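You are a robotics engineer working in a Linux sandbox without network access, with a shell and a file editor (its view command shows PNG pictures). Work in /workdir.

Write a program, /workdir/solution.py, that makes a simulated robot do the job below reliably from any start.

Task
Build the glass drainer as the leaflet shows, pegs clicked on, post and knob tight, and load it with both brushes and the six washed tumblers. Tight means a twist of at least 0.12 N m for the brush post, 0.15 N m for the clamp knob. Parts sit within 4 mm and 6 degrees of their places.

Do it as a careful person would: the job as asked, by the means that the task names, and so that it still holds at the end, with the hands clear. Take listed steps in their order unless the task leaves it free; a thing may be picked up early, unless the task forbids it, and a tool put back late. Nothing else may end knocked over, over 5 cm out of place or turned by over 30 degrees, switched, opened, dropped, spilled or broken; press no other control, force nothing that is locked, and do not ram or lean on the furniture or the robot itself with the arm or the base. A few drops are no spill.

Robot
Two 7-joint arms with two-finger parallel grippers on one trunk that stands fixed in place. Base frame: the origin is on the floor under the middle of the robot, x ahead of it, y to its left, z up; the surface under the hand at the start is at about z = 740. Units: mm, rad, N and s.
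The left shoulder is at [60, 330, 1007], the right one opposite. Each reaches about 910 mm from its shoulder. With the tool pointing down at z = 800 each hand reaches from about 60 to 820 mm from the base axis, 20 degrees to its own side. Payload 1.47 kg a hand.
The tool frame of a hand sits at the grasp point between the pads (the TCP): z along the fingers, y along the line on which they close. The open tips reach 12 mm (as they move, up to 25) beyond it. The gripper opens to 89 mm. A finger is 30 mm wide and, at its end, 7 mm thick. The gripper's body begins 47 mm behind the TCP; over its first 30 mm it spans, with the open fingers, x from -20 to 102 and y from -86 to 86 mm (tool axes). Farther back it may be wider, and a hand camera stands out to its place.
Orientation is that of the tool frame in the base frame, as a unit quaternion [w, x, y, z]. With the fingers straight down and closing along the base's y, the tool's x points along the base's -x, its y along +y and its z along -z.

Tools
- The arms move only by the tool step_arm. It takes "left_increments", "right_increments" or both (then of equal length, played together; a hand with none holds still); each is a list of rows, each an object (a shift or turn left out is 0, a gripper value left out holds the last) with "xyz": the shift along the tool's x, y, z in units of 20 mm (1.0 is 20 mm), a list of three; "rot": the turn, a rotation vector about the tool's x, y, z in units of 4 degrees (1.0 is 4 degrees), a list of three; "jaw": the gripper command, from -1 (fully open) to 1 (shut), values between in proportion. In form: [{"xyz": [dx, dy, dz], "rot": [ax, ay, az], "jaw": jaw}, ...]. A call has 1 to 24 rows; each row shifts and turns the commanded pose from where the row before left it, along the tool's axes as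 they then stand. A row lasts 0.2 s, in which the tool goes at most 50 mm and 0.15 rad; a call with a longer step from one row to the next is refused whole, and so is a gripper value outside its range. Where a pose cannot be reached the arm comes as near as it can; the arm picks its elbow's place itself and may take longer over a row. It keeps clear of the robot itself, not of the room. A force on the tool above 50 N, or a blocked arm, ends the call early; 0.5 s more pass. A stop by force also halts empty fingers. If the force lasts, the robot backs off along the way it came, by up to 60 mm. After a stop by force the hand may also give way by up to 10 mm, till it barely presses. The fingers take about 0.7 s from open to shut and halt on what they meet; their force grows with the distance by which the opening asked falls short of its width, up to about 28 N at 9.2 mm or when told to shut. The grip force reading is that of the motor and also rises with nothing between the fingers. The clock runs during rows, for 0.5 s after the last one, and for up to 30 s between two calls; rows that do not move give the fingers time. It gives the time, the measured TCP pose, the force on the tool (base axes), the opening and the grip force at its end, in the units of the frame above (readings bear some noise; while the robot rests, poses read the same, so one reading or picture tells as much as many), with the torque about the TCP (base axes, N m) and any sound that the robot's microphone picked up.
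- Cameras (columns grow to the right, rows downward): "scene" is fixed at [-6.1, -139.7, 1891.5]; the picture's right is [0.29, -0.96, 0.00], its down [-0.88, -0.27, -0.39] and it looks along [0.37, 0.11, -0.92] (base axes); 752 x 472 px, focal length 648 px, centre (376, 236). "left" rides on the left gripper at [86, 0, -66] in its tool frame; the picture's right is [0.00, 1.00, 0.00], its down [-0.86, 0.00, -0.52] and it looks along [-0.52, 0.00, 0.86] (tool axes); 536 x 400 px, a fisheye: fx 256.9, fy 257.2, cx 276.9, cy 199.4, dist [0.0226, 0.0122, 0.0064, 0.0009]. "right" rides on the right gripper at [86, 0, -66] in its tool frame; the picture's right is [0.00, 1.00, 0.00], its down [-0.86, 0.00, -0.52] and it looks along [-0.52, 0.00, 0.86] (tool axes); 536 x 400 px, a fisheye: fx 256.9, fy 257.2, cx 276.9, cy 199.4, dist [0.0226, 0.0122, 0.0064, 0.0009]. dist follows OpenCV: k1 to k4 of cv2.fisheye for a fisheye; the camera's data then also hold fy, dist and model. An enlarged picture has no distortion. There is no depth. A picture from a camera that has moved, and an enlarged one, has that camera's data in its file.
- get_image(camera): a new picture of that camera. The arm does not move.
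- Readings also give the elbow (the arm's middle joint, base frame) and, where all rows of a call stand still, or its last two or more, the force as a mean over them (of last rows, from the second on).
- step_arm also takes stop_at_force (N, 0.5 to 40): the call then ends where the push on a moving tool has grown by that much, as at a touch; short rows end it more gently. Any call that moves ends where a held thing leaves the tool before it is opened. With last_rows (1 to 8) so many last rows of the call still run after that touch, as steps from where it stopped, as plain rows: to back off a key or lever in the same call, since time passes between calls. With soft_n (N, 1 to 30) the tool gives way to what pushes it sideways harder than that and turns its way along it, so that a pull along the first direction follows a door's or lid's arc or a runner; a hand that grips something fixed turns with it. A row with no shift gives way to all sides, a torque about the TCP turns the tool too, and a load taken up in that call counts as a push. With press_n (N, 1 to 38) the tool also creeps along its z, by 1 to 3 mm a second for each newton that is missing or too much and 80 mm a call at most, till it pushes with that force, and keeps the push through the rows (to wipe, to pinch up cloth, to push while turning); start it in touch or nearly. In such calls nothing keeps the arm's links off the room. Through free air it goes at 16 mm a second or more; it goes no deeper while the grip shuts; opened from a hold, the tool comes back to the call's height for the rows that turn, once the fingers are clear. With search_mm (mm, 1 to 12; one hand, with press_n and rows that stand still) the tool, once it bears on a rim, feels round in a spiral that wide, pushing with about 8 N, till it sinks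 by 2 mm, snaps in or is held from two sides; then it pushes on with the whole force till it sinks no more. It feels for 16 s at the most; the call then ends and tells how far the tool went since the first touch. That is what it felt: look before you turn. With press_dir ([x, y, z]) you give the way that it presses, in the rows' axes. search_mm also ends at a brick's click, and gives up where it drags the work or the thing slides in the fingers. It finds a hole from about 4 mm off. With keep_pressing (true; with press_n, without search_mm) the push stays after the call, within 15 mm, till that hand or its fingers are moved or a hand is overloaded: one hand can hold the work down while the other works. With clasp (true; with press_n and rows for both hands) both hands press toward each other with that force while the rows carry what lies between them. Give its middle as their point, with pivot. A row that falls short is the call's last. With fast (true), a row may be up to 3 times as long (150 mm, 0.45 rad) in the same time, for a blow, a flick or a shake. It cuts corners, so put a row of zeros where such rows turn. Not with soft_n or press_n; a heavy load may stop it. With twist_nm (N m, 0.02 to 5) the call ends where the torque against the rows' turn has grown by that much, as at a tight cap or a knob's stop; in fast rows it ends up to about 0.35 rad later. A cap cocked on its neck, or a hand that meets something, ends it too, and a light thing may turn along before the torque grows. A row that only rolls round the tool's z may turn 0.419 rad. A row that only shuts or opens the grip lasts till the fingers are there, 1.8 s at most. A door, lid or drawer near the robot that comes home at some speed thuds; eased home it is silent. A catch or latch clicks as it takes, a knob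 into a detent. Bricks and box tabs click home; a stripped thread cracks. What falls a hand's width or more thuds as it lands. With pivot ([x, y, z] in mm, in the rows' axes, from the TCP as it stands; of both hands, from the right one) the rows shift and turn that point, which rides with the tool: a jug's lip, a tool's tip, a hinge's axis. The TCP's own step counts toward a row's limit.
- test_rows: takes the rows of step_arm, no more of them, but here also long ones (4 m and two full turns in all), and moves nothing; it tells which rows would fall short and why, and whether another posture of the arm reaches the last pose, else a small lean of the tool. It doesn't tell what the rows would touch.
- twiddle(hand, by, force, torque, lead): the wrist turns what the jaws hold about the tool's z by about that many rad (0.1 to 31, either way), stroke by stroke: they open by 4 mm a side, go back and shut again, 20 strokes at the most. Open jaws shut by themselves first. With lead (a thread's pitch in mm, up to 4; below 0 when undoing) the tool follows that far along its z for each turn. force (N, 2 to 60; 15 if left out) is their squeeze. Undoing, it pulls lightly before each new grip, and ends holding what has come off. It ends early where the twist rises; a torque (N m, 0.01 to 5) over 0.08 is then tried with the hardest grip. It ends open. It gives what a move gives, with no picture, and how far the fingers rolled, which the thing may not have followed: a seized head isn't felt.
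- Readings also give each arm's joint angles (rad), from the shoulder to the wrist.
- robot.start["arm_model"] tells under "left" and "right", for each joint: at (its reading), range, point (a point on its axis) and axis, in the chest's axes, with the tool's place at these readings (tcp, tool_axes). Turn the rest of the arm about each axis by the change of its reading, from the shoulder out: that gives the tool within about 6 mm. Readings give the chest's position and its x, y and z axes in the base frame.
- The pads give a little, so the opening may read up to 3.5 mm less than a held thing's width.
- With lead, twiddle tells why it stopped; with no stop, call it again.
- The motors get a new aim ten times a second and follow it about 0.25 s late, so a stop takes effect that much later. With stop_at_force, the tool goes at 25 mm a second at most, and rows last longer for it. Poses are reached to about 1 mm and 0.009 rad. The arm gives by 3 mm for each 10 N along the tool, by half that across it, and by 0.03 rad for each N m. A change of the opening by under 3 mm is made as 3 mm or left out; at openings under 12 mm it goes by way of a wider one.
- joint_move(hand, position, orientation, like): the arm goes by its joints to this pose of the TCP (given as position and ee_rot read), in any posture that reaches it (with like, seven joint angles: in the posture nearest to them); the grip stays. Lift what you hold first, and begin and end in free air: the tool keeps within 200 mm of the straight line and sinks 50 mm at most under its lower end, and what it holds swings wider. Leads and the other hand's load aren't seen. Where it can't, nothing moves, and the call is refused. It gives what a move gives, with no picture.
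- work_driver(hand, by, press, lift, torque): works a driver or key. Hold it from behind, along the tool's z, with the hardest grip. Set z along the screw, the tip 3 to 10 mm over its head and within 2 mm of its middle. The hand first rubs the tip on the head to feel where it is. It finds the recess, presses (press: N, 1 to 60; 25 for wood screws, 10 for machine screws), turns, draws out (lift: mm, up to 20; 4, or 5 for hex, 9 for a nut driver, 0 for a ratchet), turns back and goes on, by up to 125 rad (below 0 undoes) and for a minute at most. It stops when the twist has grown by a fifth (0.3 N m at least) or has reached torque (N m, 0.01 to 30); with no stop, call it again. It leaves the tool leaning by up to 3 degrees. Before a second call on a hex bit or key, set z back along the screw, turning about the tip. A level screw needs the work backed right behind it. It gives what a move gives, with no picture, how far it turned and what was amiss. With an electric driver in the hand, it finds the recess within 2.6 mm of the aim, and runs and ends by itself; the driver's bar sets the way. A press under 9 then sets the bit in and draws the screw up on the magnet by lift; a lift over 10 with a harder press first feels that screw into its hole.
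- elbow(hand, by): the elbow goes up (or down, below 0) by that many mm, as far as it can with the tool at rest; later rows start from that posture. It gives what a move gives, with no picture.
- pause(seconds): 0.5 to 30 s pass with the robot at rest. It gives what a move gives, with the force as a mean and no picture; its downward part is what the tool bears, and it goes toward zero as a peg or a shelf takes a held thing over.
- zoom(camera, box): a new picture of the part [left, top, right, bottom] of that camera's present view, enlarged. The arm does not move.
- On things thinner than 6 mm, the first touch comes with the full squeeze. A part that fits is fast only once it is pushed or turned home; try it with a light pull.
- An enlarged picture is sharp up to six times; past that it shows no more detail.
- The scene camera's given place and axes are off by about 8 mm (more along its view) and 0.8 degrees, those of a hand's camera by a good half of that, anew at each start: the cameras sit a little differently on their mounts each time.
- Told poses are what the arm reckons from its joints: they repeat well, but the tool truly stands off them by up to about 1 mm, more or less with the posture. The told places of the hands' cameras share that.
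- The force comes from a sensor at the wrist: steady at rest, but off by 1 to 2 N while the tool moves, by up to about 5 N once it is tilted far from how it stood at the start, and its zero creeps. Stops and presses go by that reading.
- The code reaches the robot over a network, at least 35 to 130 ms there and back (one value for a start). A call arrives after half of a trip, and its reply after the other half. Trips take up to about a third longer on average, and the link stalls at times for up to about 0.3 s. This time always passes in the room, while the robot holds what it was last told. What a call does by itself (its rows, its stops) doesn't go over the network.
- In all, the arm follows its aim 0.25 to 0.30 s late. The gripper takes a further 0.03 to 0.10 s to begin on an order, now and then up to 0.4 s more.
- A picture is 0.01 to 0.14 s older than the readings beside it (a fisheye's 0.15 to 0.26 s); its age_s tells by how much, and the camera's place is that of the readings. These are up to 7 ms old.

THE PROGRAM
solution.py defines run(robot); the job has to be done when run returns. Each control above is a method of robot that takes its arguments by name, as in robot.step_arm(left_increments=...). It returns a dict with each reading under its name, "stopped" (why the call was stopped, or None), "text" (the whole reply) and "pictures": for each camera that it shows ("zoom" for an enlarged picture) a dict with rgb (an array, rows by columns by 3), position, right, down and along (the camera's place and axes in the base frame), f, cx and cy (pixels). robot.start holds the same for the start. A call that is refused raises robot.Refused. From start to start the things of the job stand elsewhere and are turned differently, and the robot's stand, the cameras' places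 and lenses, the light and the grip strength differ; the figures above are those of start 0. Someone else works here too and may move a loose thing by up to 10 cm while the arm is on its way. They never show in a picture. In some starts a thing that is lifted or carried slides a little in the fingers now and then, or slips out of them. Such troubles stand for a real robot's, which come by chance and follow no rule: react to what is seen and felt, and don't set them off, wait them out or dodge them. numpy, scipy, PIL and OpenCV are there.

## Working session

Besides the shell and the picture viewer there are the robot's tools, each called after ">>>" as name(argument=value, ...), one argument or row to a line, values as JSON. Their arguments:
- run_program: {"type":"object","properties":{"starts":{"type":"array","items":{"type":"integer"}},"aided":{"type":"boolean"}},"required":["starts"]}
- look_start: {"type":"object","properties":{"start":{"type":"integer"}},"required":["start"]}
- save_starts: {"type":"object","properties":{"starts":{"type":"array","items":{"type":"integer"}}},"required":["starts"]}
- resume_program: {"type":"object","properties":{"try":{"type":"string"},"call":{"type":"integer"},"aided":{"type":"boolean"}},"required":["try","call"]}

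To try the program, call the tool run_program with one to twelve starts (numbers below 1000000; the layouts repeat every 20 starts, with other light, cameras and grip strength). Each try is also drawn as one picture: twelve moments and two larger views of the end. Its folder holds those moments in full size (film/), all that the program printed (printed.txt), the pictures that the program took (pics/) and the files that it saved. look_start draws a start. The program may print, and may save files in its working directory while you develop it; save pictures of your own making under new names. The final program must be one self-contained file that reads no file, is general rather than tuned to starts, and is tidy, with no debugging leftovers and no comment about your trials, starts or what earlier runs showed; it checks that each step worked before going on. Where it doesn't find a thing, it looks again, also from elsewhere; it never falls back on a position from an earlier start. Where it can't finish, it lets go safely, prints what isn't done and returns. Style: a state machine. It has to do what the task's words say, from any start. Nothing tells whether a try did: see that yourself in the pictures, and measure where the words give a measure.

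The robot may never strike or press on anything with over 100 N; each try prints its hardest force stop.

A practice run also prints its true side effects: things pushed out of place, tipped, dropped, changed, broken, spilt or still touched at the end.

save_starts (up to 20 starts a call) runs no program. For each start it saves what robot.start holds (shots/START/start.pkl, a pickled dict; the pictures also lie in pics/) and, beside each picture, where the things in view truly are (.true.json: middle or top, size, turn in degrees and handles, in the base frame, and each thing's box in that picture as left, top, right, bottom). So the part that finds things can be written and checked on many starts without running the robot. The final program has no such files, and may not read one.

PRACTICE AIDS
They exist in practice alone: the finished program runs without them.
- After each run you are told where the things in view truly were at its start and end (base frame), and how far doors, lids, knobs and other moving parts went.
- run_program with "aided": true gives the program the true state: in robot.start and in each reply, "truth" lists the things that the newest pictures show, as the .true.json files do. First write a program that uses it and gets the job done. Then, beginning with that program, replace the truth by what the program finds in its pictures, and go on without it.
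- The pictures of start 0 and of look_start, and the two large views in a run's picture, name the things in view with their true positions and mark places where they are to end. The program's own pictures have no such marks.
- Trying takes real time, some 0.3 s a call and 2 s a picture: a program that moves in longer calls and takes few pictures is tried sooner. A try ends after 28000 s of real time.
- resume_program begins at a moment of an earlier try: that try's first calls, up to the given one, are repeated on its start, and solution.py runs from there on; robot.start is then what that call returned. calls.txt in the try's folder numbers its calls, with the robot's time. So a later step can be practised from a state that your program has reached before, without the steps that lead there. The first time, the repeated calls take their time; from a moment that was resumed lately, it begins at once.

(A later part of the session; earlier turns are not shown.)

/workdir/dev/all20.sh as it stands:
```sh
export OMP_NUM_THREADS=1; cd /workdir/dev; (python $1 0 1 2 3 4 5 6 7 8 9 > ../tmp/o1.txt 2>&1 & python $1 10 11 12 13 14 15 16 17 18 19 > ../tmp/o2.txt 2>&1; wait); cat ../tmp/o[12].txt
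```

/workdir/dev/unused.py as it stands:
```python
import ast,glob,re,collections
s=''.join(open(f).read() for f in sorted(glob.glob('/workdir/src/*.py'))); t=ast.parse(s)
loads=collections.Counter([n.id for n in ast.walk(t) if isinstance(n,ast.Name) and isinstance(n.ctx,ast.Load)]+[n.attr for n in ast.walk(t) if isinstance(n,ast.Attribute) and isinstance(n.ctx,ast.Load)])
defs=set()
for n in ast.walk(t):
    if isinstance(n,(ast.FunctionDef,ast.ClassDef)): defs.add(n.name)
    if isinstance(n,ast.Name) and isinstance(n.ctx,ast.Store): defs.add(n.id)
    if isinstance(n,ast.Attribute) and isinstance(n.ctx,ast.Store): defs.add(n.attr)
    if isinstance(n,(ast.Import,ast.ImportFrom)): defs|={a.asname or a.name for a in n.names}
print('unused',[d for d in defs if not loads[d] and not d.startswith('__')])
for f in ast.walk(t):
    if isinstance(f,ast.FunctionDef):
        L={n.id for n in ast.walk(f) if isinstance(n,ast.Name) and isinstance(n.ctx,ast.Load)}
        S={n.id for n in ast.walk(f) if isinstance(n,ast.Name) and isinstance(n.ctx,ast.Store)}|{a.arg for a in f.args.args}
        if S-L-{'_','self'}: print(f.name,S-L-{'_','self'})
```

```bash
cd /workdir; bash dev/all20.sh fake.py | cut -c1-260; python dev/unused.py 2>&1 | tail; cat src/*.py > solution.py; python -m pyflakes solution.py 2>&1 | head; python -c "import ast;ast.parse(open('solution.py').read())"; diff solution.py dev/clean_0120.py
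```

```text
0 t36 rows2014 pegR78^ pegR pegL78^ pegL pegR78^ pegR pegR78^ pegR pegR78^ pegR pegL105_ pegL78^ pegL cupR cupR posR rgr plaR knoR rgr bruL bruR-15 greL greL greL cleL cleL cleL (106, 'pegL105_ take')
1 t29 rows1871 pegR85^ pegR pegR78^ pegR pegR78^ pegR pegR78^ pegR pegR78^ pegR pegL-105_ pegL85^ pegL cupR cupR-15 posR rgr plaR knoR rgr bruR bruR-15 greL greL greL cleL cleL cleL15 (81, 'plaR0 take')
2 t36 rows2196 pegR78^ pegR pegR78^ pegR pegR85^ pegR pegR-105_ pegR85^ pegR pegR-105_ pegR78^ pegR pegR120_ pegR78^ pegR cupR cupR posR rgr plaL-36 knoR rgr bruR bruL greL greL greL cleL cleL cleL (101, 'pegR78^ take')
3 t30 rows1825 pegR85^ pegL pegR78^ pegR pegR85^ pegR pegR78^ pegR pegR78^ pegR pegR120_ pegR85^ pegR cupR cupR posR rgr plaR24 knoR rgr bruR bruR greL greL greL15 cleL cleL cleL15 (96, 'pegR78^ take')
4 t34 rows1882 pegL85^ pegL pegR78^ pegR pegR78^ pegR pegR-105_ pegR78^ pegR pegL105_ pegL78^ pegL pegR120_ pegR78^ pegR cupR cupR posR rgr plaR12 knoR rgr bruR-15 bruR greL greL greL cleL cleL cleL15 (90, 'plaR12 take')
5 t35 rows1945 pegR85^ pegL pegR78^ pegR pegR85^ pegR pegR-105_ pegR78^ pegR pegR-105_ pegR78^ pegR pegR120_ pegR78^ pegR cupR cupR15 posR rgr plaR knoR rgr bruR bruR greL greL greL15 cleL cleL cleL15 (123, 'pegR85^ take')
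6 t33 rows2119 pegR78^ pegR pegR78^ pegR pegR78^ pegR pegR78^ pegR pegL-120_ pegL78^ pegL pegL120_ pegL85^ pegL cupL cupR posR rgl plaR knoL rgl bruL bruR-15 greR greL greL cleL cleL cleL-15 (110, 'pegL120_ take')
7 t31 rows1765 pegR78^ pegR12 pegR78^ pegR pegR78^ pegR pegR85^ pegR pegR120_ pegR78^ pegR pegR105_ pegR78^ pegR cupR cupR posR rgr plaR knoR rgr bruR bruR greL greL greL cleL cleL cleL15 (133, 'pegR85^ take')
8 t32 rows2042 pegL78^ pegL pegR85^ pegR12 pegR85^ pegR pegL78^ pegL pegR-105_ pegR78^ pegR pegR95_ pegR85^ pegR cupL15 cupR posR rgr plaL knoL rgr bruR bruR greL greL greL15 cleL cleL cleL15 (82, 'pegL78^ take')
9 t35 rows2045 pegL78^ pegL pegR78^ pegR pegR78^ pegR pegR-120_ pegR78^ pegR pegR-105_ pegR78^ pegR pegR120_ pegR78^ pegR cupR cupR-15 posR rgr plaL-24 knoR rgr bruR bruR greL greL greL cleL cleL cleL15 (96, 'pegR78^ take')
10 t29 rows1960 pegR78^ pegL pegR85^ pegR pegR85^ pegR pegR78^ pegR pegR78^ pegR pegL120_ pegL78^ pegL cupR cupR posR rgr plaL36 knoL rgr bruR bruR greL greL greL cleL cleL cleL15 (98, 'pegR78^ take')
11 t33 rows1948 pegR78^ pegL pegR78^ pegL pegR78^ pegR pegR78^ pegL pegR-105_ pegR78^ pegR pegR105_ pegR85^ pegR cupL cupR posR rgr plaL-24 knoL rgr bruR bruR greL greL greL cleL cleL cleL (108, 'pegR78^ take')
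12 t32 rows2018 pegR78^ pegR pegR85^ pegR pegR85^ pegR pegR85^ pegR pegR120_ pegR78^ pegR pegR-120_ pegR78^ pegR cupR cupR posR rgl plaR knoL rgl bruL bruR greL greL greL cleL cleL cleL (115, 'pegR85^ take')
13 t28 rows1873 pegR78^ pegR pegR78^ pegR pegR78^ pegR pegR78^ pegR pegR78^ pegR pegR105_ pegR85^ pegR cupR cupR posR rgr plaL-24 knoR rgr bruR bruR greL greL greL15 cleL cleL cleL15 (97, 'pegR105_ take')
14 t37 rows2016 pegR78^ pegR pegR85^ pegR pegR85^(slack0.04) pegR pegR85^ pegR pegR-120_ pegR78^ pegR pegR120_ pegR78^ pegR cupL cupL posR rgr plaR12 knoR rgr bruR bruL greL greL greL cleL cleL cleL (113, 'pegR85^ take')
15 t55 rows2308 pegR85^ pegR pegR78^ pegR pegR-120_ pegR78^ pegR pegR-105_ pegR78^(tw1.7) pegR pegR105_ pegR85^ pegR pegR154_ pegR85^ pegR12 cupR15 cupR30 posR^ posL rgl plaL knoL rgl bruL15 bruR15 greL15 greL greL cleL30 cleL15 cleL (126, 'pegR154_ take')
16 t34 rows2014 pegR85^ pegR pegR85^ pegR pegR78^ pegR pegR78^ pegR pegR78^ pegR pegR-120_ pegR78^ pegR cupR(tw1.3) cupR posR rgr greL^ greL^ plaR knoR rgr bruR bruR-15 greL greL greL cleL cleL cleL15 (111, 'pegR85^ take')
17 t37 rows2082 pegR78^ pegR pegR78^ pegR pegR-105_ pegR78^ pegR pegR105_ pegR78^ pegR pegR-120_ pegR78^ pegR pegL105_ pegL85^ pegL cupR cupL posR rgr plaR knoR rgr bruR bruR-15 greL greL greL cleL cleL cleL15 (121, 'pegL105_ take')
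18 t44 rows2138 pegR85^ pegR pegR78^ pegR pegR105_ pegR85^ pegR pegR105_ pegR78^ pegR pegR-120_ pegR78^(tw2.3) pegL pegL105_ pegL85^ pegL cupL-15 cupL-15 posL rgl plaL-36 knoL rgl bruL bruR greL greL greL cleL cleL cleL (84, 'pegR105_ take')
19 t51 rows2111 pegR85^ pegL pegR85^ pegL pegR85^ pegR12 pegR78^ pegL pegR-105_ pegR78^ pegL pegR135_ pegR78^ pegR cupR cupL15 posR rgr plaL knoL rgr bruR bruR15 greL greL greL cleL cleL cleL15 (93, 'pegR78^ take')
unused ['_']
outline {'eye'}
python3.13: No module named pyflakes
837,838c837
<            + [Snatch(60, 28, 154, PEG_LYING, 7, angle) for angle in both_ways((70, 90, 110))]
<            + [Snatch(width, 36, 154, PEG_LYING, 7, angle * DEG) for width, angle in ((26, -150), (14, 180), (26, 150))])
---
>            + [Snatch(60, 28, 154, PEG_LYING, 7, angle) for angle in both_ways((70, 90, 110))])
1424c1423
< HOVER, TRAVEL_GAP, LEAST_GAP, ROOMY, ELBOW_ROOM = 25.0, 18.0, 5.0, 22.0, 90.0
---
> HOVER, TRAVEL_GAP, ROOMY, ELBOW_ROOM = 25.0, 18.0, 22.0, 90.0
1715c1714
<     def path(self, hand, goal, opening, gap=TRAVEL_GAP):
---
>     def path(self, hand, goal, opening):
1719d1717
<         Where no way leaves the gap (mm) to everything, a narrower one has to do.
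1732c1730
<                                goal, points, margins, gap) for rise in (LOW_FIRST if hand.load else HIGH_FIRST))
---
>                                goal, points, margins) for rise in (LOW_FIRST if hand.load else HIGH_FIRST))
1736c1734
<         if not ways and gap < LEAST_GAP:
---
>         if not ways:
1738c1736
<         return cheapest(ways)[1] if ways else self.path(hand, goal, opening, gap / 2)
---
>         return cheapest(ways)[1]
1743,1744c1741
<         highs, slack = (pose.shifted(lift * Z) for lift in lifts), np.clip(hand.posture(pose)[1] - 0.04, 0.06, 0.15)
<         return next((high for high in highs if hand.posture(high)[1] > slack), pose)
---
>         return next((high for high in (pose.shifted(lift * Z) for lift in lifts) if hand.posture(high)[1] > 0.15), pose)
1746c1743
<     def tour(self, hand, stops, goal, points, margins, gap):
---
>     def tour(self, hand, stops, goal, points, margins):
1759c1756
<             if min([table] + things) < gap or robot < 0:
---
>             if min([table] + things) < TRAVEL_GAP or robot < 0:
```

>>> run_program(
  starts=[74,77,79,81,89,95],
  aided=false,
)

```text
start 74: the program ran to its end; ended at 1388 s after 611 calls; force stops 0; side effects: none; picture: runs/048_start74/film.png
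truly, at the start (base frame, mm): 
truly, at the end (base frame, mm): drainer base middle [414.0, 54.0, 751.0], turned -97.0 degrees; washed tumbler middle [462.0, 91.0, 793.0], turned -104.0 degrees; washed tumbler middle [471.0, 174.0, 793.0], turned -104.0 degrees; washed tumbler middle [452.0, 9.0, 793.0], turned -24.0 degrees; washed tumbler middle [376.0, 104.0, 793.0], turned -78.0 degrees; washed tumbler middle [367.0, 21.0, 793.0], turned 10.0 degrees; washed tumbler middle [386.0, 184.0, 793.0], turned -94.0 degrees; brush arm middle [398.0, -70.0, 861.0], turned -97.0 degrees; drip cup middle [454.0, -77.0, 763.0], turned 118.0 degrees; glass brush middle [452.0, -77.0, 842.0], turned 14.0 degrees; drip cup middle [346.0, -64.0, 763.0], turned -106.0 degrees; glass brush middle [345.0, -63.0, 842.0], turned -54.0 degrees; draining peg middle [367.0, 20.0, 781.0], turned 14.0 degrees; brush post middle [399.0, -70.0, 814.0], turned -51.0 degrees; clamp knob middle [399.0, -70.0, 875.0], turned 8.0 degrees
post tightened to 0.30 N m
knob tightened to 0.31 N m
the plate's holes are 1.7 mm off their places
looking for the green tumbler again
done

start 77: the program ran to its end; ended at 1547 s after 686 calls; force stops 0; side effects: none; picture: runs/048_start77/film.png
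truly, at the start (base frame, mm): 
truly, at the end (base frame, mm): drainer base middle [453.0, -41.0, 751.0], turned -89.0 degrees; washed tumbler middle [495.0, -80.0, 793.0], turned -22.0 degrees; washed tumbler middle [494.0, 4.0, 793.0], turned -111.0 degrees; washed tumbler middle [494.0, 86.0, 793.0], turned -40.0 degrees; washed tumbler middle [409.0, 4.0, 793.0], turned -68.0 degrees; washed tumbler middle [410.0, -80.0, 793.0], turned -44.0 degrees; washed tumbler middle [408.0, 84.0, 793.0], turned -27.0 degrees; brush arm middle [454.0, -165.0, 861.0], turned -89.0 degrees; drip cup middle [509.0, -165.0, 763.0], turned 152.0 degrees; glass brush middle [509.0, -164.0, 842.0], turned -80.0 degrees; drip cup middle [400.0, -166.0, 763.0], turned -59.0 degrees; glass brush middle [400.0, -166.0, 842.0], turned -83.0 degrees; draining peg middle [410.0, -80.0, 781.0], turned -23.0 degrees; brush post middle [454.0, -166.0, 814.0], turned -75.0 degrees; clamp knob middle [454.0, -166.0, 875.0], turned 150.0 degrees
the peg has slid in the fingers
setback in approach: the left arm did not get there: out of reach
setback in approach: the left arm did not get there: out of reach
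looking for the cup again
post tightened to 0.31 N m
knob tightened to 0.43 N m
the plate's holes are 0.6 mm off their places
done

start 79: the program ran to its end; ended at 1396 s after 591 calls; force stops 0; side effects: none; picture: runs/048_start79/film.png
truly, at the start (base frame, mm): 
truly, at the end (base frame, mm): drainer base middle [600.0, 100.0, 751.0], turned -90.0 degrees; washed tumbler middle [643.0, 59.0, 793.0], turned -47.0 degrees; washed tumbler middle [643.0, 144.0, 793.0], turned -118.0 degrees; washed tumbler middle [643.0, 226.0, 793.0], turned -93.0 degrees; washed tumbler middle [556.0, 144.0, 793.0], turned -71.0 degrees; washed tumbler middle [557.0, 63.0, 793.0], turned -151.0 degrees; washed tumbler middle [557.0, 226.0, 793.0], turned -18.0 degrees; brush arm middle [600.0, -24.0, 861.0], turned -91.0 degrees; drip cup middle [654.0, -24.0, 763.0], turned 7.0 degrees; glass brush middle [545.0, -23.0, 842.0], turned -76.0 degrees; drip cup middle [546.0, -24.0, 763.0], turned -80.0 degrees; glass brush middle [653.0, -23.0, 842.0], turned 119.0 degrees; draining peg middle [557.0, 62.0, 781.0], turned -68.0 degrees; brush post middle [600.0, -25.0, 814.0], turned -75.0 degrees; clamp knob middle [600.0, -25.0, 875.0], turned -165.0 degrees; arm rest middle [452.0, 373.0, 746.0], turned -101.0 degrees
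looking for the peg again
post tightened to 0.32 N m
knob tightened to 0.32 N m
the plate's holes are 1.1 mm off their places
done

start 81: the program ran to its end; ended at 1312 s after 569 calls; force stops 0; side effects: none; picture: runs/048_start81/film.png
truly, at the start (base frame, mm): 
truly, at the end (base frame, mm): drainer base middle [511.0, -61.0, 751.0], turned -93.0 degrees; washed tumbler middle [550.0, -102.0, 793.0], turned -19.0 degrees; washed tumbler middle [560.0, 62.0, 793.0], turned -78.0 degrees; washed tumbler middle [556.0, -20.0, 793.0], turned -127.0 degrees; washed tumbler middle [466.0, -97.0, 793.0], turned -124.0 degrees; washed tumbler middle [468.0, -14.0, 793.0], turned -45.0 degrees; washed tumbler middle [473.0, 68.0, 793.0], turned -44.0 degrees; brush arm middle [504.0, -185.0, 861.0], turned -93.0 degrees; drip cup middle [450.0, -183.0, 763.0], turned 170.0 degrees; glass brush middle [450.0, -182.0, 842.0], turned -125.0 degrees; drip cup middle [558.0, -188.0, 763.0], turned -67.0 degrees; glass brush middle [558.0, -186.0, 842.0], turned -169.0 degrees; draining peg middle [466.0, -98.0, 781.0], turned 4.0 degrees; brush post middle [504.0, -186.0, 814.0], turned -62.0 degrees; clamp knob middle [504.0, -186.0, 875.0], turned -77.0 degrees; parts block middle [408.0, -346.0, 760.0], turned -90.0 degrees
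post tightened to 0.31 N m
knob tightened to 0.36 N m
the plate's holes are 0.3 mm off their places
looking for the green tumbler again
done

start 89: the program ran to its end; ended at 1337 s after 590 calls; force stops 0; side effects: none; picture: runs/048_start89/film.png
truly, at the start (base frame, mm): 
truly, at the end (base frame, mm): drainer base middle [536.0, 46.0, 751.0], turned -90.0 degrees; washed tumbler middle [579.0, 6.0, 793.0], turned -26.0 degrees; washed tumbler middle [579.0, 89.0, 793.0], turned -116.0 degrees; washed tumbler middle [579.0, 172.0, 793.0], turned -88.0 degrees; washed tumbler middle [493.0, 90.0, 793.0], turned -96.0 degrees; washed tumbler middle [493.0, 8.0, 793.0], turned -119.0 degrees; washed tumbler middle [494.0, 171.0, 793.0], turned -65.0 degrees; brush arm middle [536.0, -79.0, 861.0], turned -90.0 degrees; drip cup middle [482.0, -78.0, 763.0], turned 67.0 degrees; glass brush middle [482.0, -77.0, 842.0], turned -80.0 degrees; drip cup middle [590.0, -78.0, 763.0], turned 47.0 degrees; glass brush middle [590.0, -78.0, 842.0], turned 98.0 degrees; draining peg middle [493.0, 7.0, 781.0], turned -68.0 degrees; brush post middle [536.0, -79.0, 814.0], turned -59.0 degrees; clamp knob middle [536.0, -79.0, 875.0], turned -84.0 degrees
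post tightened to 0.31 N m
knob tightened to 0.34 N m
the plate's holes are 0.5 mm off their places
done

start 95: the program ran to its end; ended at 1470 s after 643 calls; force stops 0; side effects: none; picture: runs/048_start95/film.png
truly, at the start (base frame, mm): 
truly, at the end (base frame, mm): drainer base middle [648.0, 12.0, 751.0], turned 88.0 degrees; washed tumbler middle [606.0, 53.0, 793.0], turned 87.0 degrees; washed tumbler middle [603.0, -28.0, 793.0], turned 164.0 degrees; washed tumbler middle [601.0, -111.0, 793.0], turned -50.0 degrees; washed tumbler middle [689.0, -31.0, 793.0], turned -105.0 degrees; washed tumbler middle [694.0, 50.0, 793.0], turned -101.0 degrees; washed tumbler middle [687.0, -114.0, 793.0], turned 88.0 degrees; brush arm middle [653.0, 137.0, 861.0], turned -93.0 degrees; drip cup middle [707.0, 135.0, 763.0], turned -139.0 degrees; glass brush middle [707.0, 134.0, 842.0], turned -174.0 degrees; drip cup middle [598.0, 140.0, 763.0], turned -48.0 degrees; glass brush middle [599.0, 141.0, 842.0], turned -61.0 degrees; draining peg middle [692.0, 50.0, 781.0], turned -10.0 degrees; brush post middle [652.0, 137.0, 814.0], turned 43.0 degrees; clamp knob middle [652.0, 137.0, 875.0], turned 136.0 degrees
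post tightened to 0.31 N m
knob tightened to 0.32 N m
the plate's holes are 1.2 mm off their places
done
```

```bash
cd /workdir/dev; cat tr.py; cat > truth.txt <<'EOF'
truly, at the end (base frame, mm): drainer base middle [414.0, 54.0, 751.0], turned -97.0 degrees; washed tumbler middle [462.0, 91.0, 793.0], turned -104.0 degrees; washed tumbler middle [471.0, 174.0, 793.0], turned -104.0 degrees; washed tumbler middle [452.0, 9.0, 793.0], turned -24.0 degrees; washed tumbler middle [376.0, 104.0, 793.0], turned -78.0 degrees; washed tumbler middle [367.0, 21.0, 793.0], turned 10.0 degrees; washed tumbler middle [386.0, 184.0, 793.0], turned -94.0 degrees; brush arm middle [398.0, -70.0, 861.0], turned -97.0 degrees; drip cup middle [454.0, -77.0, 763.0], turned 118.0 degrees; glass brush middle [452.0, -77.0, 842.0], turned 14.0 degrees; drip cup middle [346.0, -64.0, 763.0], turned -106.0 degrees; glass brush middle [345.0, -63.0, 842.0], turned -54.0 degrees; draining peg middle [367.0, 20.0, 781.0], turned 14.0 degrees; brush post middle [399.0, -70.0, 814.0], turned -51.0 degrees; clamp knob middle [399.0, -70.0, 875.0], turned 8.0 degrees
truly, at the end (base frame, mm): drainer base middle [453.0, -41.0, 751.0], turned -89.0 degrees; washed tumbler middle [495.0, -80.0, 793.0], turned -22.0 degrees; washed tumbler middle [494.0, 4.0, 793.0], turned -111.0 degrees; washed tumbler middle [494.0, 86.0, 793.0], turned -40.0 degrees; washed tumbler middle [409.0, 4.0, 793.0], turned -68.0 degrees; washed tumbler middle [410.0, -80.0, 793.0], turned -44.0 degrees; washed tumbler middle [408.0, 84.0, 793.0], turned -27.0 degrees; brush arm middle [454.0, -165.0, 861.0], turned -89.0 degrees; drip cup middle [509.0, -165.0, 763.0], turned 152.0 degrees; glass brush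 middle [509.0, -164.0, 842.0], turned -80.0 degrees; drip cup middle [400.0, -166.0, 763.0], turned -59.0 degrees; glass brush middle [400.0, -166.0, 842.0], turned -83.0 degrees; draining peg middle [410.0, -80.0, 781.0], turned -23.0 degrees; brush post middle [454.0, -166.0, 814.0], turned -75.0 degrees; clamp knob middle [454.0, -166.0, 875.0], turned 150.0 degrees
truly, at the end (base frame, mm): drainer base middle [600.0, 100.0, 751.0], turned -90.0 degrees; washed tumbler middle [643.0, 59.0, 793.0], turned -47.0 degrees; washed tumbler middle [643.0, 144.0, 793.0], turned -118.0 degrees; washed tumbler middle [643.0, 226.0, 793.0], turned -93.0 degrees; washed tumbler middle [556.0, 144.0, 793.0], turned -71.0 degrees; washed tumbler middle [557.0, 63.0, 793.0], turned -151.0 degrees; washed tumbler middle [557.0, 226.0, 793.0], turned -18.0 degrees; brush arm middle [600.0, -24.0, 861.0], turned -91.0 degrees; drip cup middle [654.0, -24.0, 763.0], turned 7.0 degrees; glass brush middle [545.0, -23.0, 842.0], turned -76.0 degrees; drip cup middle [546.0, -24.0, 763.0], turned -80.0 degrees; glass brush middle [653.0, -23.0, 842.0], turned 119.0 degrees; draining peg middle [557.0, 62.0, 781.0], turned -68.0 degrees; brush post middle [600.0, -25.0, 814.0], turned -75.0 degrees; clamp knob middle [600.0, -25.0, 875.0], turned -165.0 degrees; arm rest middle [452.0, 373.0, 746.0], turned -101.0 degrees
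truly, at the end (base frame, mm): drainer base middle [511.0, -61.0, 751.0], turned -93.0 degrees; washed tumbler middle [550.0, -102.0, 793.0], turned -19.0 degrees; washed tumbler middle [560.0, 62.0, 793.0], turned -78.0 degrees; washed tumbler middle [556.0, -20.0, 793.0], turned -127.0 degrees; washed tumbler middle [466.0, -97.0, 793.0], turned -124.0 degrees; washed tumbler middle [468.0, -14.0, 793.0], turned -45.0 degrees; washed tumbler middle [473.0, 68.0, 793.0], turned -44.0 degrees; brush arm middle [504.0, -185.0, 861.0], turned -93.0 degrees; drip cup middle [450.0, -183.0, 763.0], turned 170.0 degrees; glass brush middle [450.0, -182.0, 842.0], turned -125.0 degrees; drip cup middle [558.0, -188.0, 763.0], turned -67.0 degrees; glass brush middle [558.0, -186.0, 842.0], turned -169.0 degrees; draining peg middle [466.0, -98.0, 781.0], turned 4.0 degrees; brush post middle [504.0, -186.0, 814.0], turned -62.0 degrees; clamp knob middle [504.0, -186.0, 875.0], turned -77.0 degrees; parts block middle [408.0, -346.0, 760.0], turned -90.0 degrees
truly, at the end (base frame, mm): drainer base middle [536.0, 46.0, 751.0], turned -90.0 degrees; washed tumbler middle [579.0, 6.0, 793.0], turned -26.0 degrees; washed tumbler middle [579.0, 89.0, 793.0], turned -116.0 degrees; washed tumbler middle [579.0, 172.0, 793.0], turned -88.0 degrees; washed tumbler middle [493.0, 90.0, 793.0], turned -96.0 degrees; washed tumbler middle [493.0, 8.0, 793.0], turned -119.0 degrees; washed tumbler middle [494.0, 171.0, 793.0], turned -65.0 degrees; brush arm middle [536.0, -79.0, 861.0], turned -90.0 degrees; drip cup middle [482.0, -78.0, 763.0], turned 67.0 degrees; glass brush middle [482.0, -77.0, 842.0], turned -80.0 degrees; drip cup middle [590.0, -78.0, 763.0],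 turned 47.0 degrees; glass brush middle [590.0, -78.0, 842.0], turned 98.0 degrees; draining peg middle [493.0, 7.0, 781.0], turned -68.0 degrees; brush post middle [536.0, -79.0, 814.0], turned -59.0 degrees; clamp knob middle [536.0, -79.0, 875.0], turned -84.0 degrees
truly, at the end (base frame, mm): drainer base middle [648.0, 12.0, 751.0], turned 88.0 degrees; washed tumbler middle [606.0, 53.0, 793.0], turned 87.0 degrees; washed tumbler middle [603.0, -28.0, 793.0], turned 164.0 degrees; washed tumbler middle [601.0, -111.0, 793.0], turned -50.0 degrees; washed tumbler middle [689.0, -31.0, 793.0], turned -105.0 degrees; washed tumbler middle [694.0, 50.0, 793.0], turned -101.0 degrees; washed tumbler middle [687.0, -114.0, 793.0], turned 88.0 degrees; brush arm middle [653.0, 137.0, 861.0], turned -93.0 degrees; drip cup middle [707.0, 135.0, 763.0], turned -139.0 degrees; glass brush middle [707.0, 134.0, 842.0], turned -174.0 degrees; drip cup middle [598.0, 140.0, 763.0], turned -48.0 degrees; glass brush middle [599.0, 141.0, 842.0], turned -61.0 degrees; draining peg middle [692.0, 50.0, 781.0], turned -10.0 degrees; brush post middle [652.0, 137.0, 814.0], turned 43.0 degrees; clamp knob middle [652.0, 137.0, 875.0], turned 136.0 degrees
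EOF
python tr.py; grep -n -i "reach" ../runs/048_start77/calls.txt | cut -c1-300 | head; head -c 600 ../runs/048_start77/calls.txt
```

```text
import re,numpy as np
from scipy.optimize import least_squares
np.set_printoptions(precision=1,suppress=True,linewidth=200)
ST=np.array([[-125.1+82.05*i,s*43.0] for s in(1,-1) for i in range(3)]); RG=np.array([[124.7,54.3],[124.7,-54.3]]); TH=np.array([[124.7,0]])
PL={'washed tumbler':ST,'draining peg':ST,'drip cup':RG,'glass brush':RG*[1,54/54.3],'brush post':TH,'clamp knob':TH,'brush arm':TH,'drainer base':np.zeros((1,2))}
for l in open('truth.txt'):
    T=[(m[0].strip(),np.array(eval(m[1])),float(m[2])) for m in re.findall(r'([a-z ]+) middle (\[[^\]]+\]), turned (-?[\d.]+)',l)]; T=[t for t in T if t[0] in PL]
    def loc(x,p): a=np.radians(x[2]); return (p[:2]-x[:2])@np.array([[np.cos(a),-np.sin(a)],[np.sin(a),np.cos(a)]])
    def off(x,t): d=loc(x,t[1])-PL[t[0]]; return d[np.argmin(np.hypot(*d.T))]
    x0=np.r_[T[0][1][:2],T[0][2]]
    x=least_squares(lambda x:np.r_[np.concatenate([off(x,t) for t in T if t[0] in('drainer base','draining peg','brush post','drip cup')]),x[2]-x0[2]],x0).x
    g=lambda n:np.array([np.hypot(*off(x,t)) for t in T if t[0]==n])
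    print(l.split(':')[0],'tumblers',g('washed tumbler'),'brushes',g('glass brush'),'cups',g('drip cup'),'plate',g('brush arm'),'turn %.1f'%[(t[2]-x[2]+90)%180-90 for t in T if t[0]=='brush arm'][0], 'z',sorted({(t[0][-3:],t[1][2]) for t in T}-{('ase',751),('ler',793),('arm',861),('cup',763),('ush',842),('peg',781),('ost',814),('nob',875)}))
truly, at the end (base frame, mm) tumblers [0.4 1.3 0.9 2.6 1.  1.1] brushes [1.3 1.3] cups [0.6 0.4] plate [1.6] turn -0.3 z []
truly, at the end (base frame, mm) tumblers [1.4 1.9 1.4 2.4 0.5 0.5] brushes [1.2 0.3] cups [0.4 0.2] plate [0.6] turn 0.4 z []
truly, at the end (base frame, mm) tumblers [2.4 0.6 0.6 1.2 1.5 0.5] brushes [1.6 1.6] cups [0.4 0.4] plate [0.3] turn -0.9 z []
truly, at the end (base frame, mm) tumblers [1.7 0.6 0.4 0.9 2.8 2.4] brushes [0.8 2.5] cups [0.2 0.7] plate [0.7] turn 0.0 z []
truly, at the end (base frame, mm) tumblers [1.2 0.3 0.7 0.7 0.8 1.1] brushes [1.5 0.5] cups [0.6 0.6] plate [0.5] turn -0.0 z []
truly, at the end (base frame, mm) tumblers [0.2 0.8 1.1 1.1 1.9 1.1] brushes [1.3 1.9] cups [0.4 0.8] plate [0.6] turn -0.8 z []
1 5.8 s step_arm
2 7.8 s step_arm
3 9.1 s joint_move
4 14.8 s step_arm
5 16.8 s step_arm
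6 18.9 s joint_move
7 21.7 s step_arm
8 22.9 s pause
9 23.0 s get_image
10 23.1 s get_image
11 25.0 s step_arm
12 26.3 s pause
13 26.3 s get_image
14 26.4 s get_image
15 28.8 s step_arm
16 30.1 s pause
17 30.1 s get_image
18 30.2 s get_image
19 33.3 s step_arm
20 34.6 s pause
21 34.6 s get_image
22 35.0 s get_image
23 37.5 s step_arm
24 48.8 s step_arm
25 50.1 s pause
26 50.1 s zoom
27 55.8 s step_arm
28 57.4 s step_arm
29 58.6 s pause
30 58.7 s zoom
31 64.2 s step_arm
32 66.0 s step_arm
33 68.0 s joint_mo
```

View /workdir/runs/048_start77/film.png

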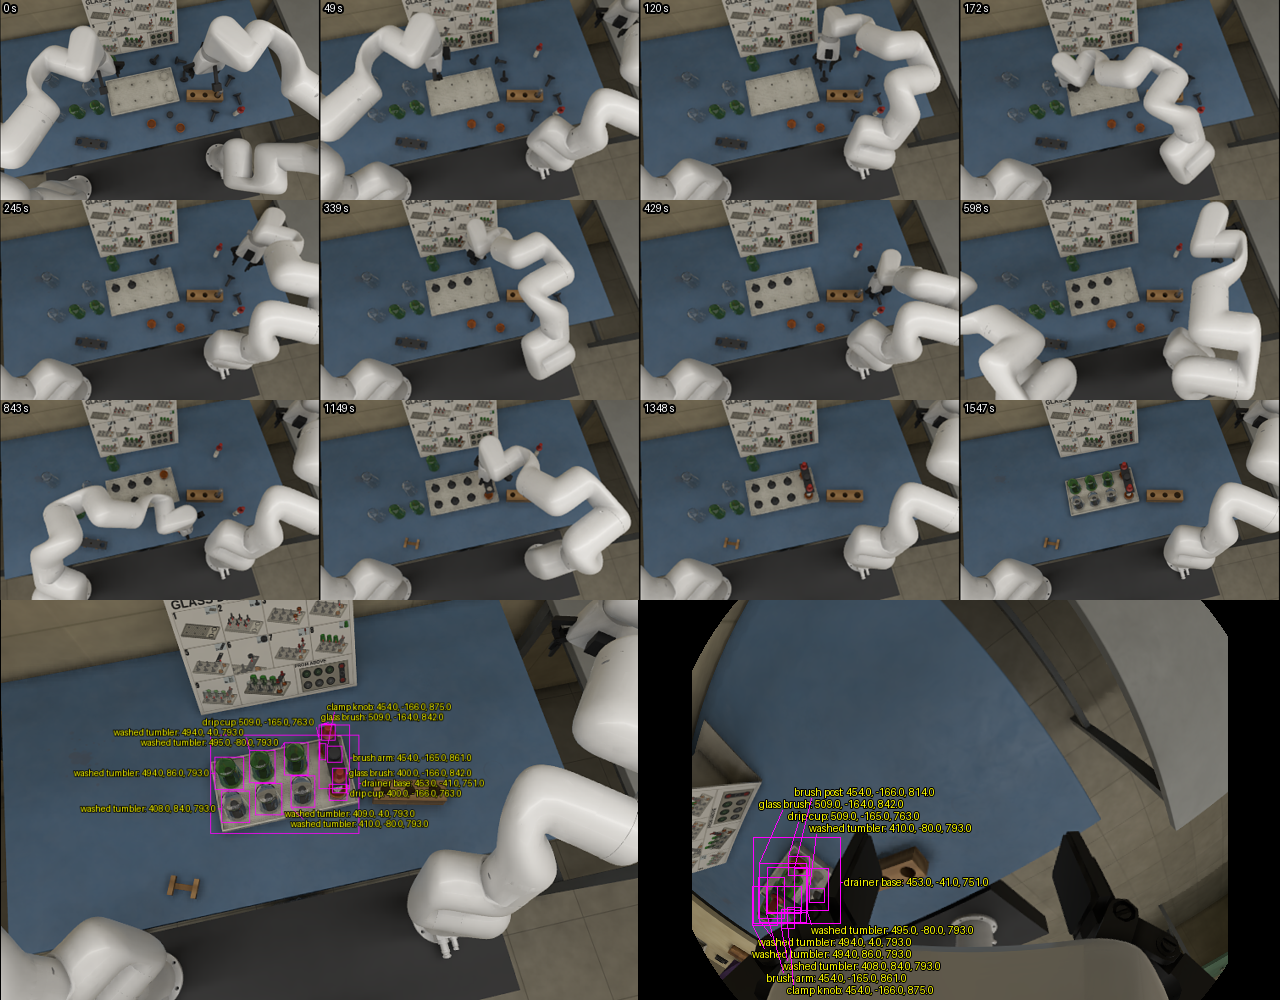

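>>> run_program(
  starts=[82,86,93,98,100,104],
  aided=false,
)

```text
start 82: the program ran to its end; ended at 1428 s after 638 calls; force stops 0; side effects: none; picture: runs/049_start82/film.png
truly, at the start (base frame, mm): 
truly, at the end (base frame, mm): drainer base middle [480.0, 39.0, 751.0], turned -88.0 degrees; washed tumbler middle [525.0, 2.0, 793.0], turned 1.0 degrees; washed tumbler middle [520.0, 86.0, 793.0], turned -104.0 degrees; washed tumbler middle [519.0, 166.0, 793.0], turned -87.0 degrees; washed tumbler middle [435.0, 81.0, 793.0], turned -110.0 degrees; washed tumbler middle [439.0, -1.0, 793.0], turned 21.0 degrees; washed tumbler middle [434.0, 163.0, 793.0], turned -40.0 degrees; brush arm middle [485.0, -85.0, 861.0], turned -87.0 degrees; drip cup middle [540.0, -83.0, 763.0], turned 109.0 degrees; glass brush middle [537.0, -82.0, 842.0], turned -32.0 degrees; drip cup middle [431.0, -88.0, 763.0], turned -20.0 degrees; glass brush middle [430.0, -86.0, 842.0], turned -18.0 degrees; draining peg middle [439.0, -2.0, 781.0], turned -6.0 degrees; brush post middle [486.0, -86.0, 814.0], turned -72.0 degrees; clamp knob middle [486.0, -86.0, 875.0], turned -95.0 degrees; arm rest middle [335.0, 376.0, 746.0], turned -77.0 degrees
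looking for the peg again
post tightened to 0.29 N m
knob tightened to 0.36 N m
the plate's holes are 1.5 mm off their places
done

start 86: the program ran to its end; ended at 1379 s after 598 calls; force stops 0; side effects: none; picture: runs/049_start86/film.png
truly, at the start (base frame, mm): 
truly, at the end (base frame, mm): drainer base middle [455.0, -57.0, 751.0], turned 101.0 degrees; washed tumbler middle [405.0, -28.0, 793.0], turned -148.0 degrees; washed tumbler middle [435.0, -189.0, 793.0], turned -120.0 degrees; washed tumbler middle [420.0, -107.0, 793.0], turned -105.0 degrees; washed tumbler middle [505.0, -92.0, 793.0], turned -64.0 degrees; washed tumbler middle [519.0, -172.0, 793.0], turned -55.0 degrees; washed tumbler middle [489.0, -10.0, 793.0], turned -74.0 degrees; brush arm middle [431.0, 66.0, 861.0], turned -80.0 degrees; drip cup middle [485.0, 77.0, 763.0], turned -15.0 degrees; glass brush middle [485.0, 76.0, 842.0], turned -170.0 degrees; drip cup middle [378.0, 54.0, 763.0], turned 35.0 degrees; glass brush middle [377.0, 57.0, 842.0], turned 7.0 degrees; draining peg middle [490.0, -11.0, 781.0], turned 48.0 degrees; brush post middle [431.0, 66.0, 814.0], turned -69.0 degrees; clamp knob middle [431.0, 66.0, 875.0], turned -165.0 degrees; parts block middle [341.0, -366.0, 760.0], turned -95.0 degrees
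post tightened to 0.33 N m
knob tightened to 0.35 N m
the plate's holes are 1.0 mm off their places
done

start 93: the program ran to its end; ended at 1346 s after 581 calls; force stops 0; side effects: none; picture: runs/049_start93/film.png
truly, at the start (base frame, mm): 
truly, at the end (base frame, mm): drainer base middle [572.0, -54.0, 751.0], turned -83.0 degrees; washed tumbler middle [620.0, -87.0, 793.0], turned -133.0 degrees; washed tumbler middle [610.0, -7.0, 793.0], turned -123.0 degrees; washed tumbler middle [600.0, 76.0, 793.0], turned -123.0 degrees; washed tumbler middle [534.0, -96.0, 793.0], turned -103.0 degrees; washed tumbler middle [524.0, -17.0, 793.0], turned -41.0 degrees; washed tumbler middle [516.0, 65.0, 793.0], turned -27.0 degrees; brush arm middle [587.0, -177.0, 861.0], turned 97.0 degrees; drip cup middle [641.0, -171.0, 763.0], turned -163.0 degrees; glass brush middle [640.0, -169.0, 842.0], turned 62.0 degrees; drip cup middle [533.0, -183.0, 763.0], turned 117.0 degrees; glass brush middle [534.0, -185.0, 842.0], turned -103.0 degrees; draining peg middle [534.0, -97.0, 781.0], turned 74.0 degrees; brush post middle [587.0, -178.0, 814.0], turned -53.0 degrees; clamp knob middle [587.0, -178.0, 875.0], turned -152.0 degrees; parts block middle [479.0, -357.0, 760.0], turned -85.0 degrees
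post tightened to 0.28 N m
knob tightened to 0.35 N m
the plate's holes are 0.9 mm off their places
done

start 98: the program ran to its end; ended at 1487 s after 704 calls; force stops 0; side effects: none; picture: runs/049_start98/film.png
truly, at the start (base frame, mm): 
truly, at the end (base frame, mm): drainer base middle [493.0, 96.0, 751.0], turned 107.0 degrees; washed tumbler middle [440.0, 121.0, 793.0], turned 135.0 degrees; washed tumbler middle [488.0, -35.0, 793.0], turned -168.0 degrees; washed tumbler middle [465.0, 43.0, 793.0], turned -113.0 degrees; washed tumbler middle [523.0, 146.0, 793.0], turned -105.0 degrees; washed tumbler middle [545.0, 68.0, 793.0], turned -86.0 degrees; washed tumbler middle [568.0, -10.0, 793.0], turned -13.0 degrees; brush arm middle [456.0, 216.0, 861.0], turned -74.0 degrees; drip cup middle [405.0, 200.0, 763.0], turned 109.0 degrees; glass brush middle [509.0, 232.0, 842.0], turned 45.0 degrees; drip cup middle [510.0, 231.0, 763.0], turned 80.0 degrees; glass brush middle [404.0, 202.0, 842.0], turned 139.0 degrees; draining peg middle [523.0, 146.0, 781.0], turned -38.0 degrees; brush post middle [457.0, 216.0, 814.0], turned -43.0 degrees; clamp knob middle [457.0, 216.0, 875.0], turned 85.0 degrees; arm rest middle [371.0, 448.0, 746.0], turned -85.0 degrees
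the peg has slid in the fingers
the peg has slid in the fingers
setback in approach: the left arm did not get there: out of reach
post tightened to 0.31 N m
knob tightened to 0.34 N m
the plate's holes are 1.3 mm off their places
the clear tumbler has slid in the fingers
the clear tumbler has slid in the fingers
the clear tumbler has slid in the fingers
the clear tumbler has slid in the fingers
the clear tumbler has slid in the fingers
the clear tumbler has slid in the fingers
the clear tumbler has slid in the fingers
the clear tumbler has slid in the fingers
the clear tumbler has slid in the fingers
the clear tumbler has slid in the fingers
the clear tumbler has slid in the fingers
the clear tumbler has slid in the fingers
the clear tumbler has slid in the fingers
the clear tumbler has slid in the fingers
the clear tumbler has slid in the fingers
the clear tumbler has slid in the fingers
the clear tumbler has slid in the fingers
the clear tumbler has slid in the fingers
the clear tumbler has slid in the fingers
the clear tumbler has slid in the fingers
the clear tumbler has slid in the fingers
the clear tumbler has slid in the fingers
the clear tumbler has slid in the fingers
done

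start 100: the program ran to its end; ended at 1369 s after 590 calls; force stops 0; side effects: none; picture: runs/049_start100/film.png
truly, at the start (base frame, mm): 
truly, at the end (base frame, mm): drainer base middle [488.0, -16.0, 751.0], turned -93.0 degrees; washed tumbler middle [536.0, 107.0, 793.0], turned -98.0 degrees; washed tumbler middle [534.0, 23.0, 793.0], turned -108.0 degrees; washed tumbler middle [529.0, -58.0, 793.0], turned 12.0 degrees; washed tumbler middle [453.0, 112.0, 793.0], turned -48.0 degrees; washed tumbler middle [442.0, -53.0, 793.0], turned 39.0 degrees; washed tumbler middle [448.0, 31.0, 793.0], turned -92.0 degrees; brush arm middle [482.0, -141.0, 861.0], turned -93.0 degrees; drip cup middle [427.0, -138.0, 763.0], turned 172.0 degrees; glass brush middle [427.0, -137.0, 842.0], turned -56.0 degrees; drip cup middle [536.0, -143.0, 763.0], turned -48.0 degrees; glass brush middle [535.0, -144.0, 842.0], turned 147.0 degrees; draining peg middle [443.0, -53.0, 781.0], turned 17.0 degrees; brush post middle [481.0, -141.0, 814.0], turned -63.0 degrees; clamp knob middle [481.0, -141.0, 875.0], turned 73.0 degrees
post tightened to 0.30 N m
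knob tightened to 0.33 N m
the plate's holes are 0.7 mm off their places
done

start 104: the program ran to its end; ended at 1424 s after 618 calls; force stops 0; side effects: none; picture: runs/049_start104/film.png
truly, at the start (base frame, mm): 
truly, at the end (base frame, mm): drainer base middle [496.0, -13.0, 751.0], turned -88.0 degrees; washed tumbler middle [541.0, -50.0, 793.0], turned -34.0 degrees; washed tumbler middle [537.0, 32.0, 793.0], turned -88.0 degrees; washed tumbler middle [534.0, 116.0, 793.0], turned -81.0 degrees; washed tumbler middle [455.0, -53.0, 793.0], turned -107.0 degrees; washed tumbler middle [452.0, 29.0, 793.0], turned -91.0 degrees; washed tumbler middle [448.0, 113.0, 793.0], turned -15.0 degrees; brush arm middle [501.0, -137.0, 861.0], turned -88.0 degrees; drip cup middle [447.0, -139.0, 763.0], turned -92.0 degrees; glass brush middle [555.0, -134.0, 842.0], turned 116.0 degrees; drip cup middle [555.0, -135.0, 763.0], turned 84.0 degrees; glass brush middle [448.0, -138.0, 842.0], turned 136.0 degrees; draining peg middle [455.0, -53.0, 781.0], turned 130.0 degrees; brush post middle [501.0, -138.0, 814.0], turned -72.0 degrees; clamp knob middle [501.0, -138.0, 875.0], turned 66.0 degrees
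setback in approach: the left arm did not get there: out of reach
post tightened to 0.34 N m
knob tightened to 0.35 N m
the plate's holes are 0.4 mm off their places
looking for the green tumbler again
done
```

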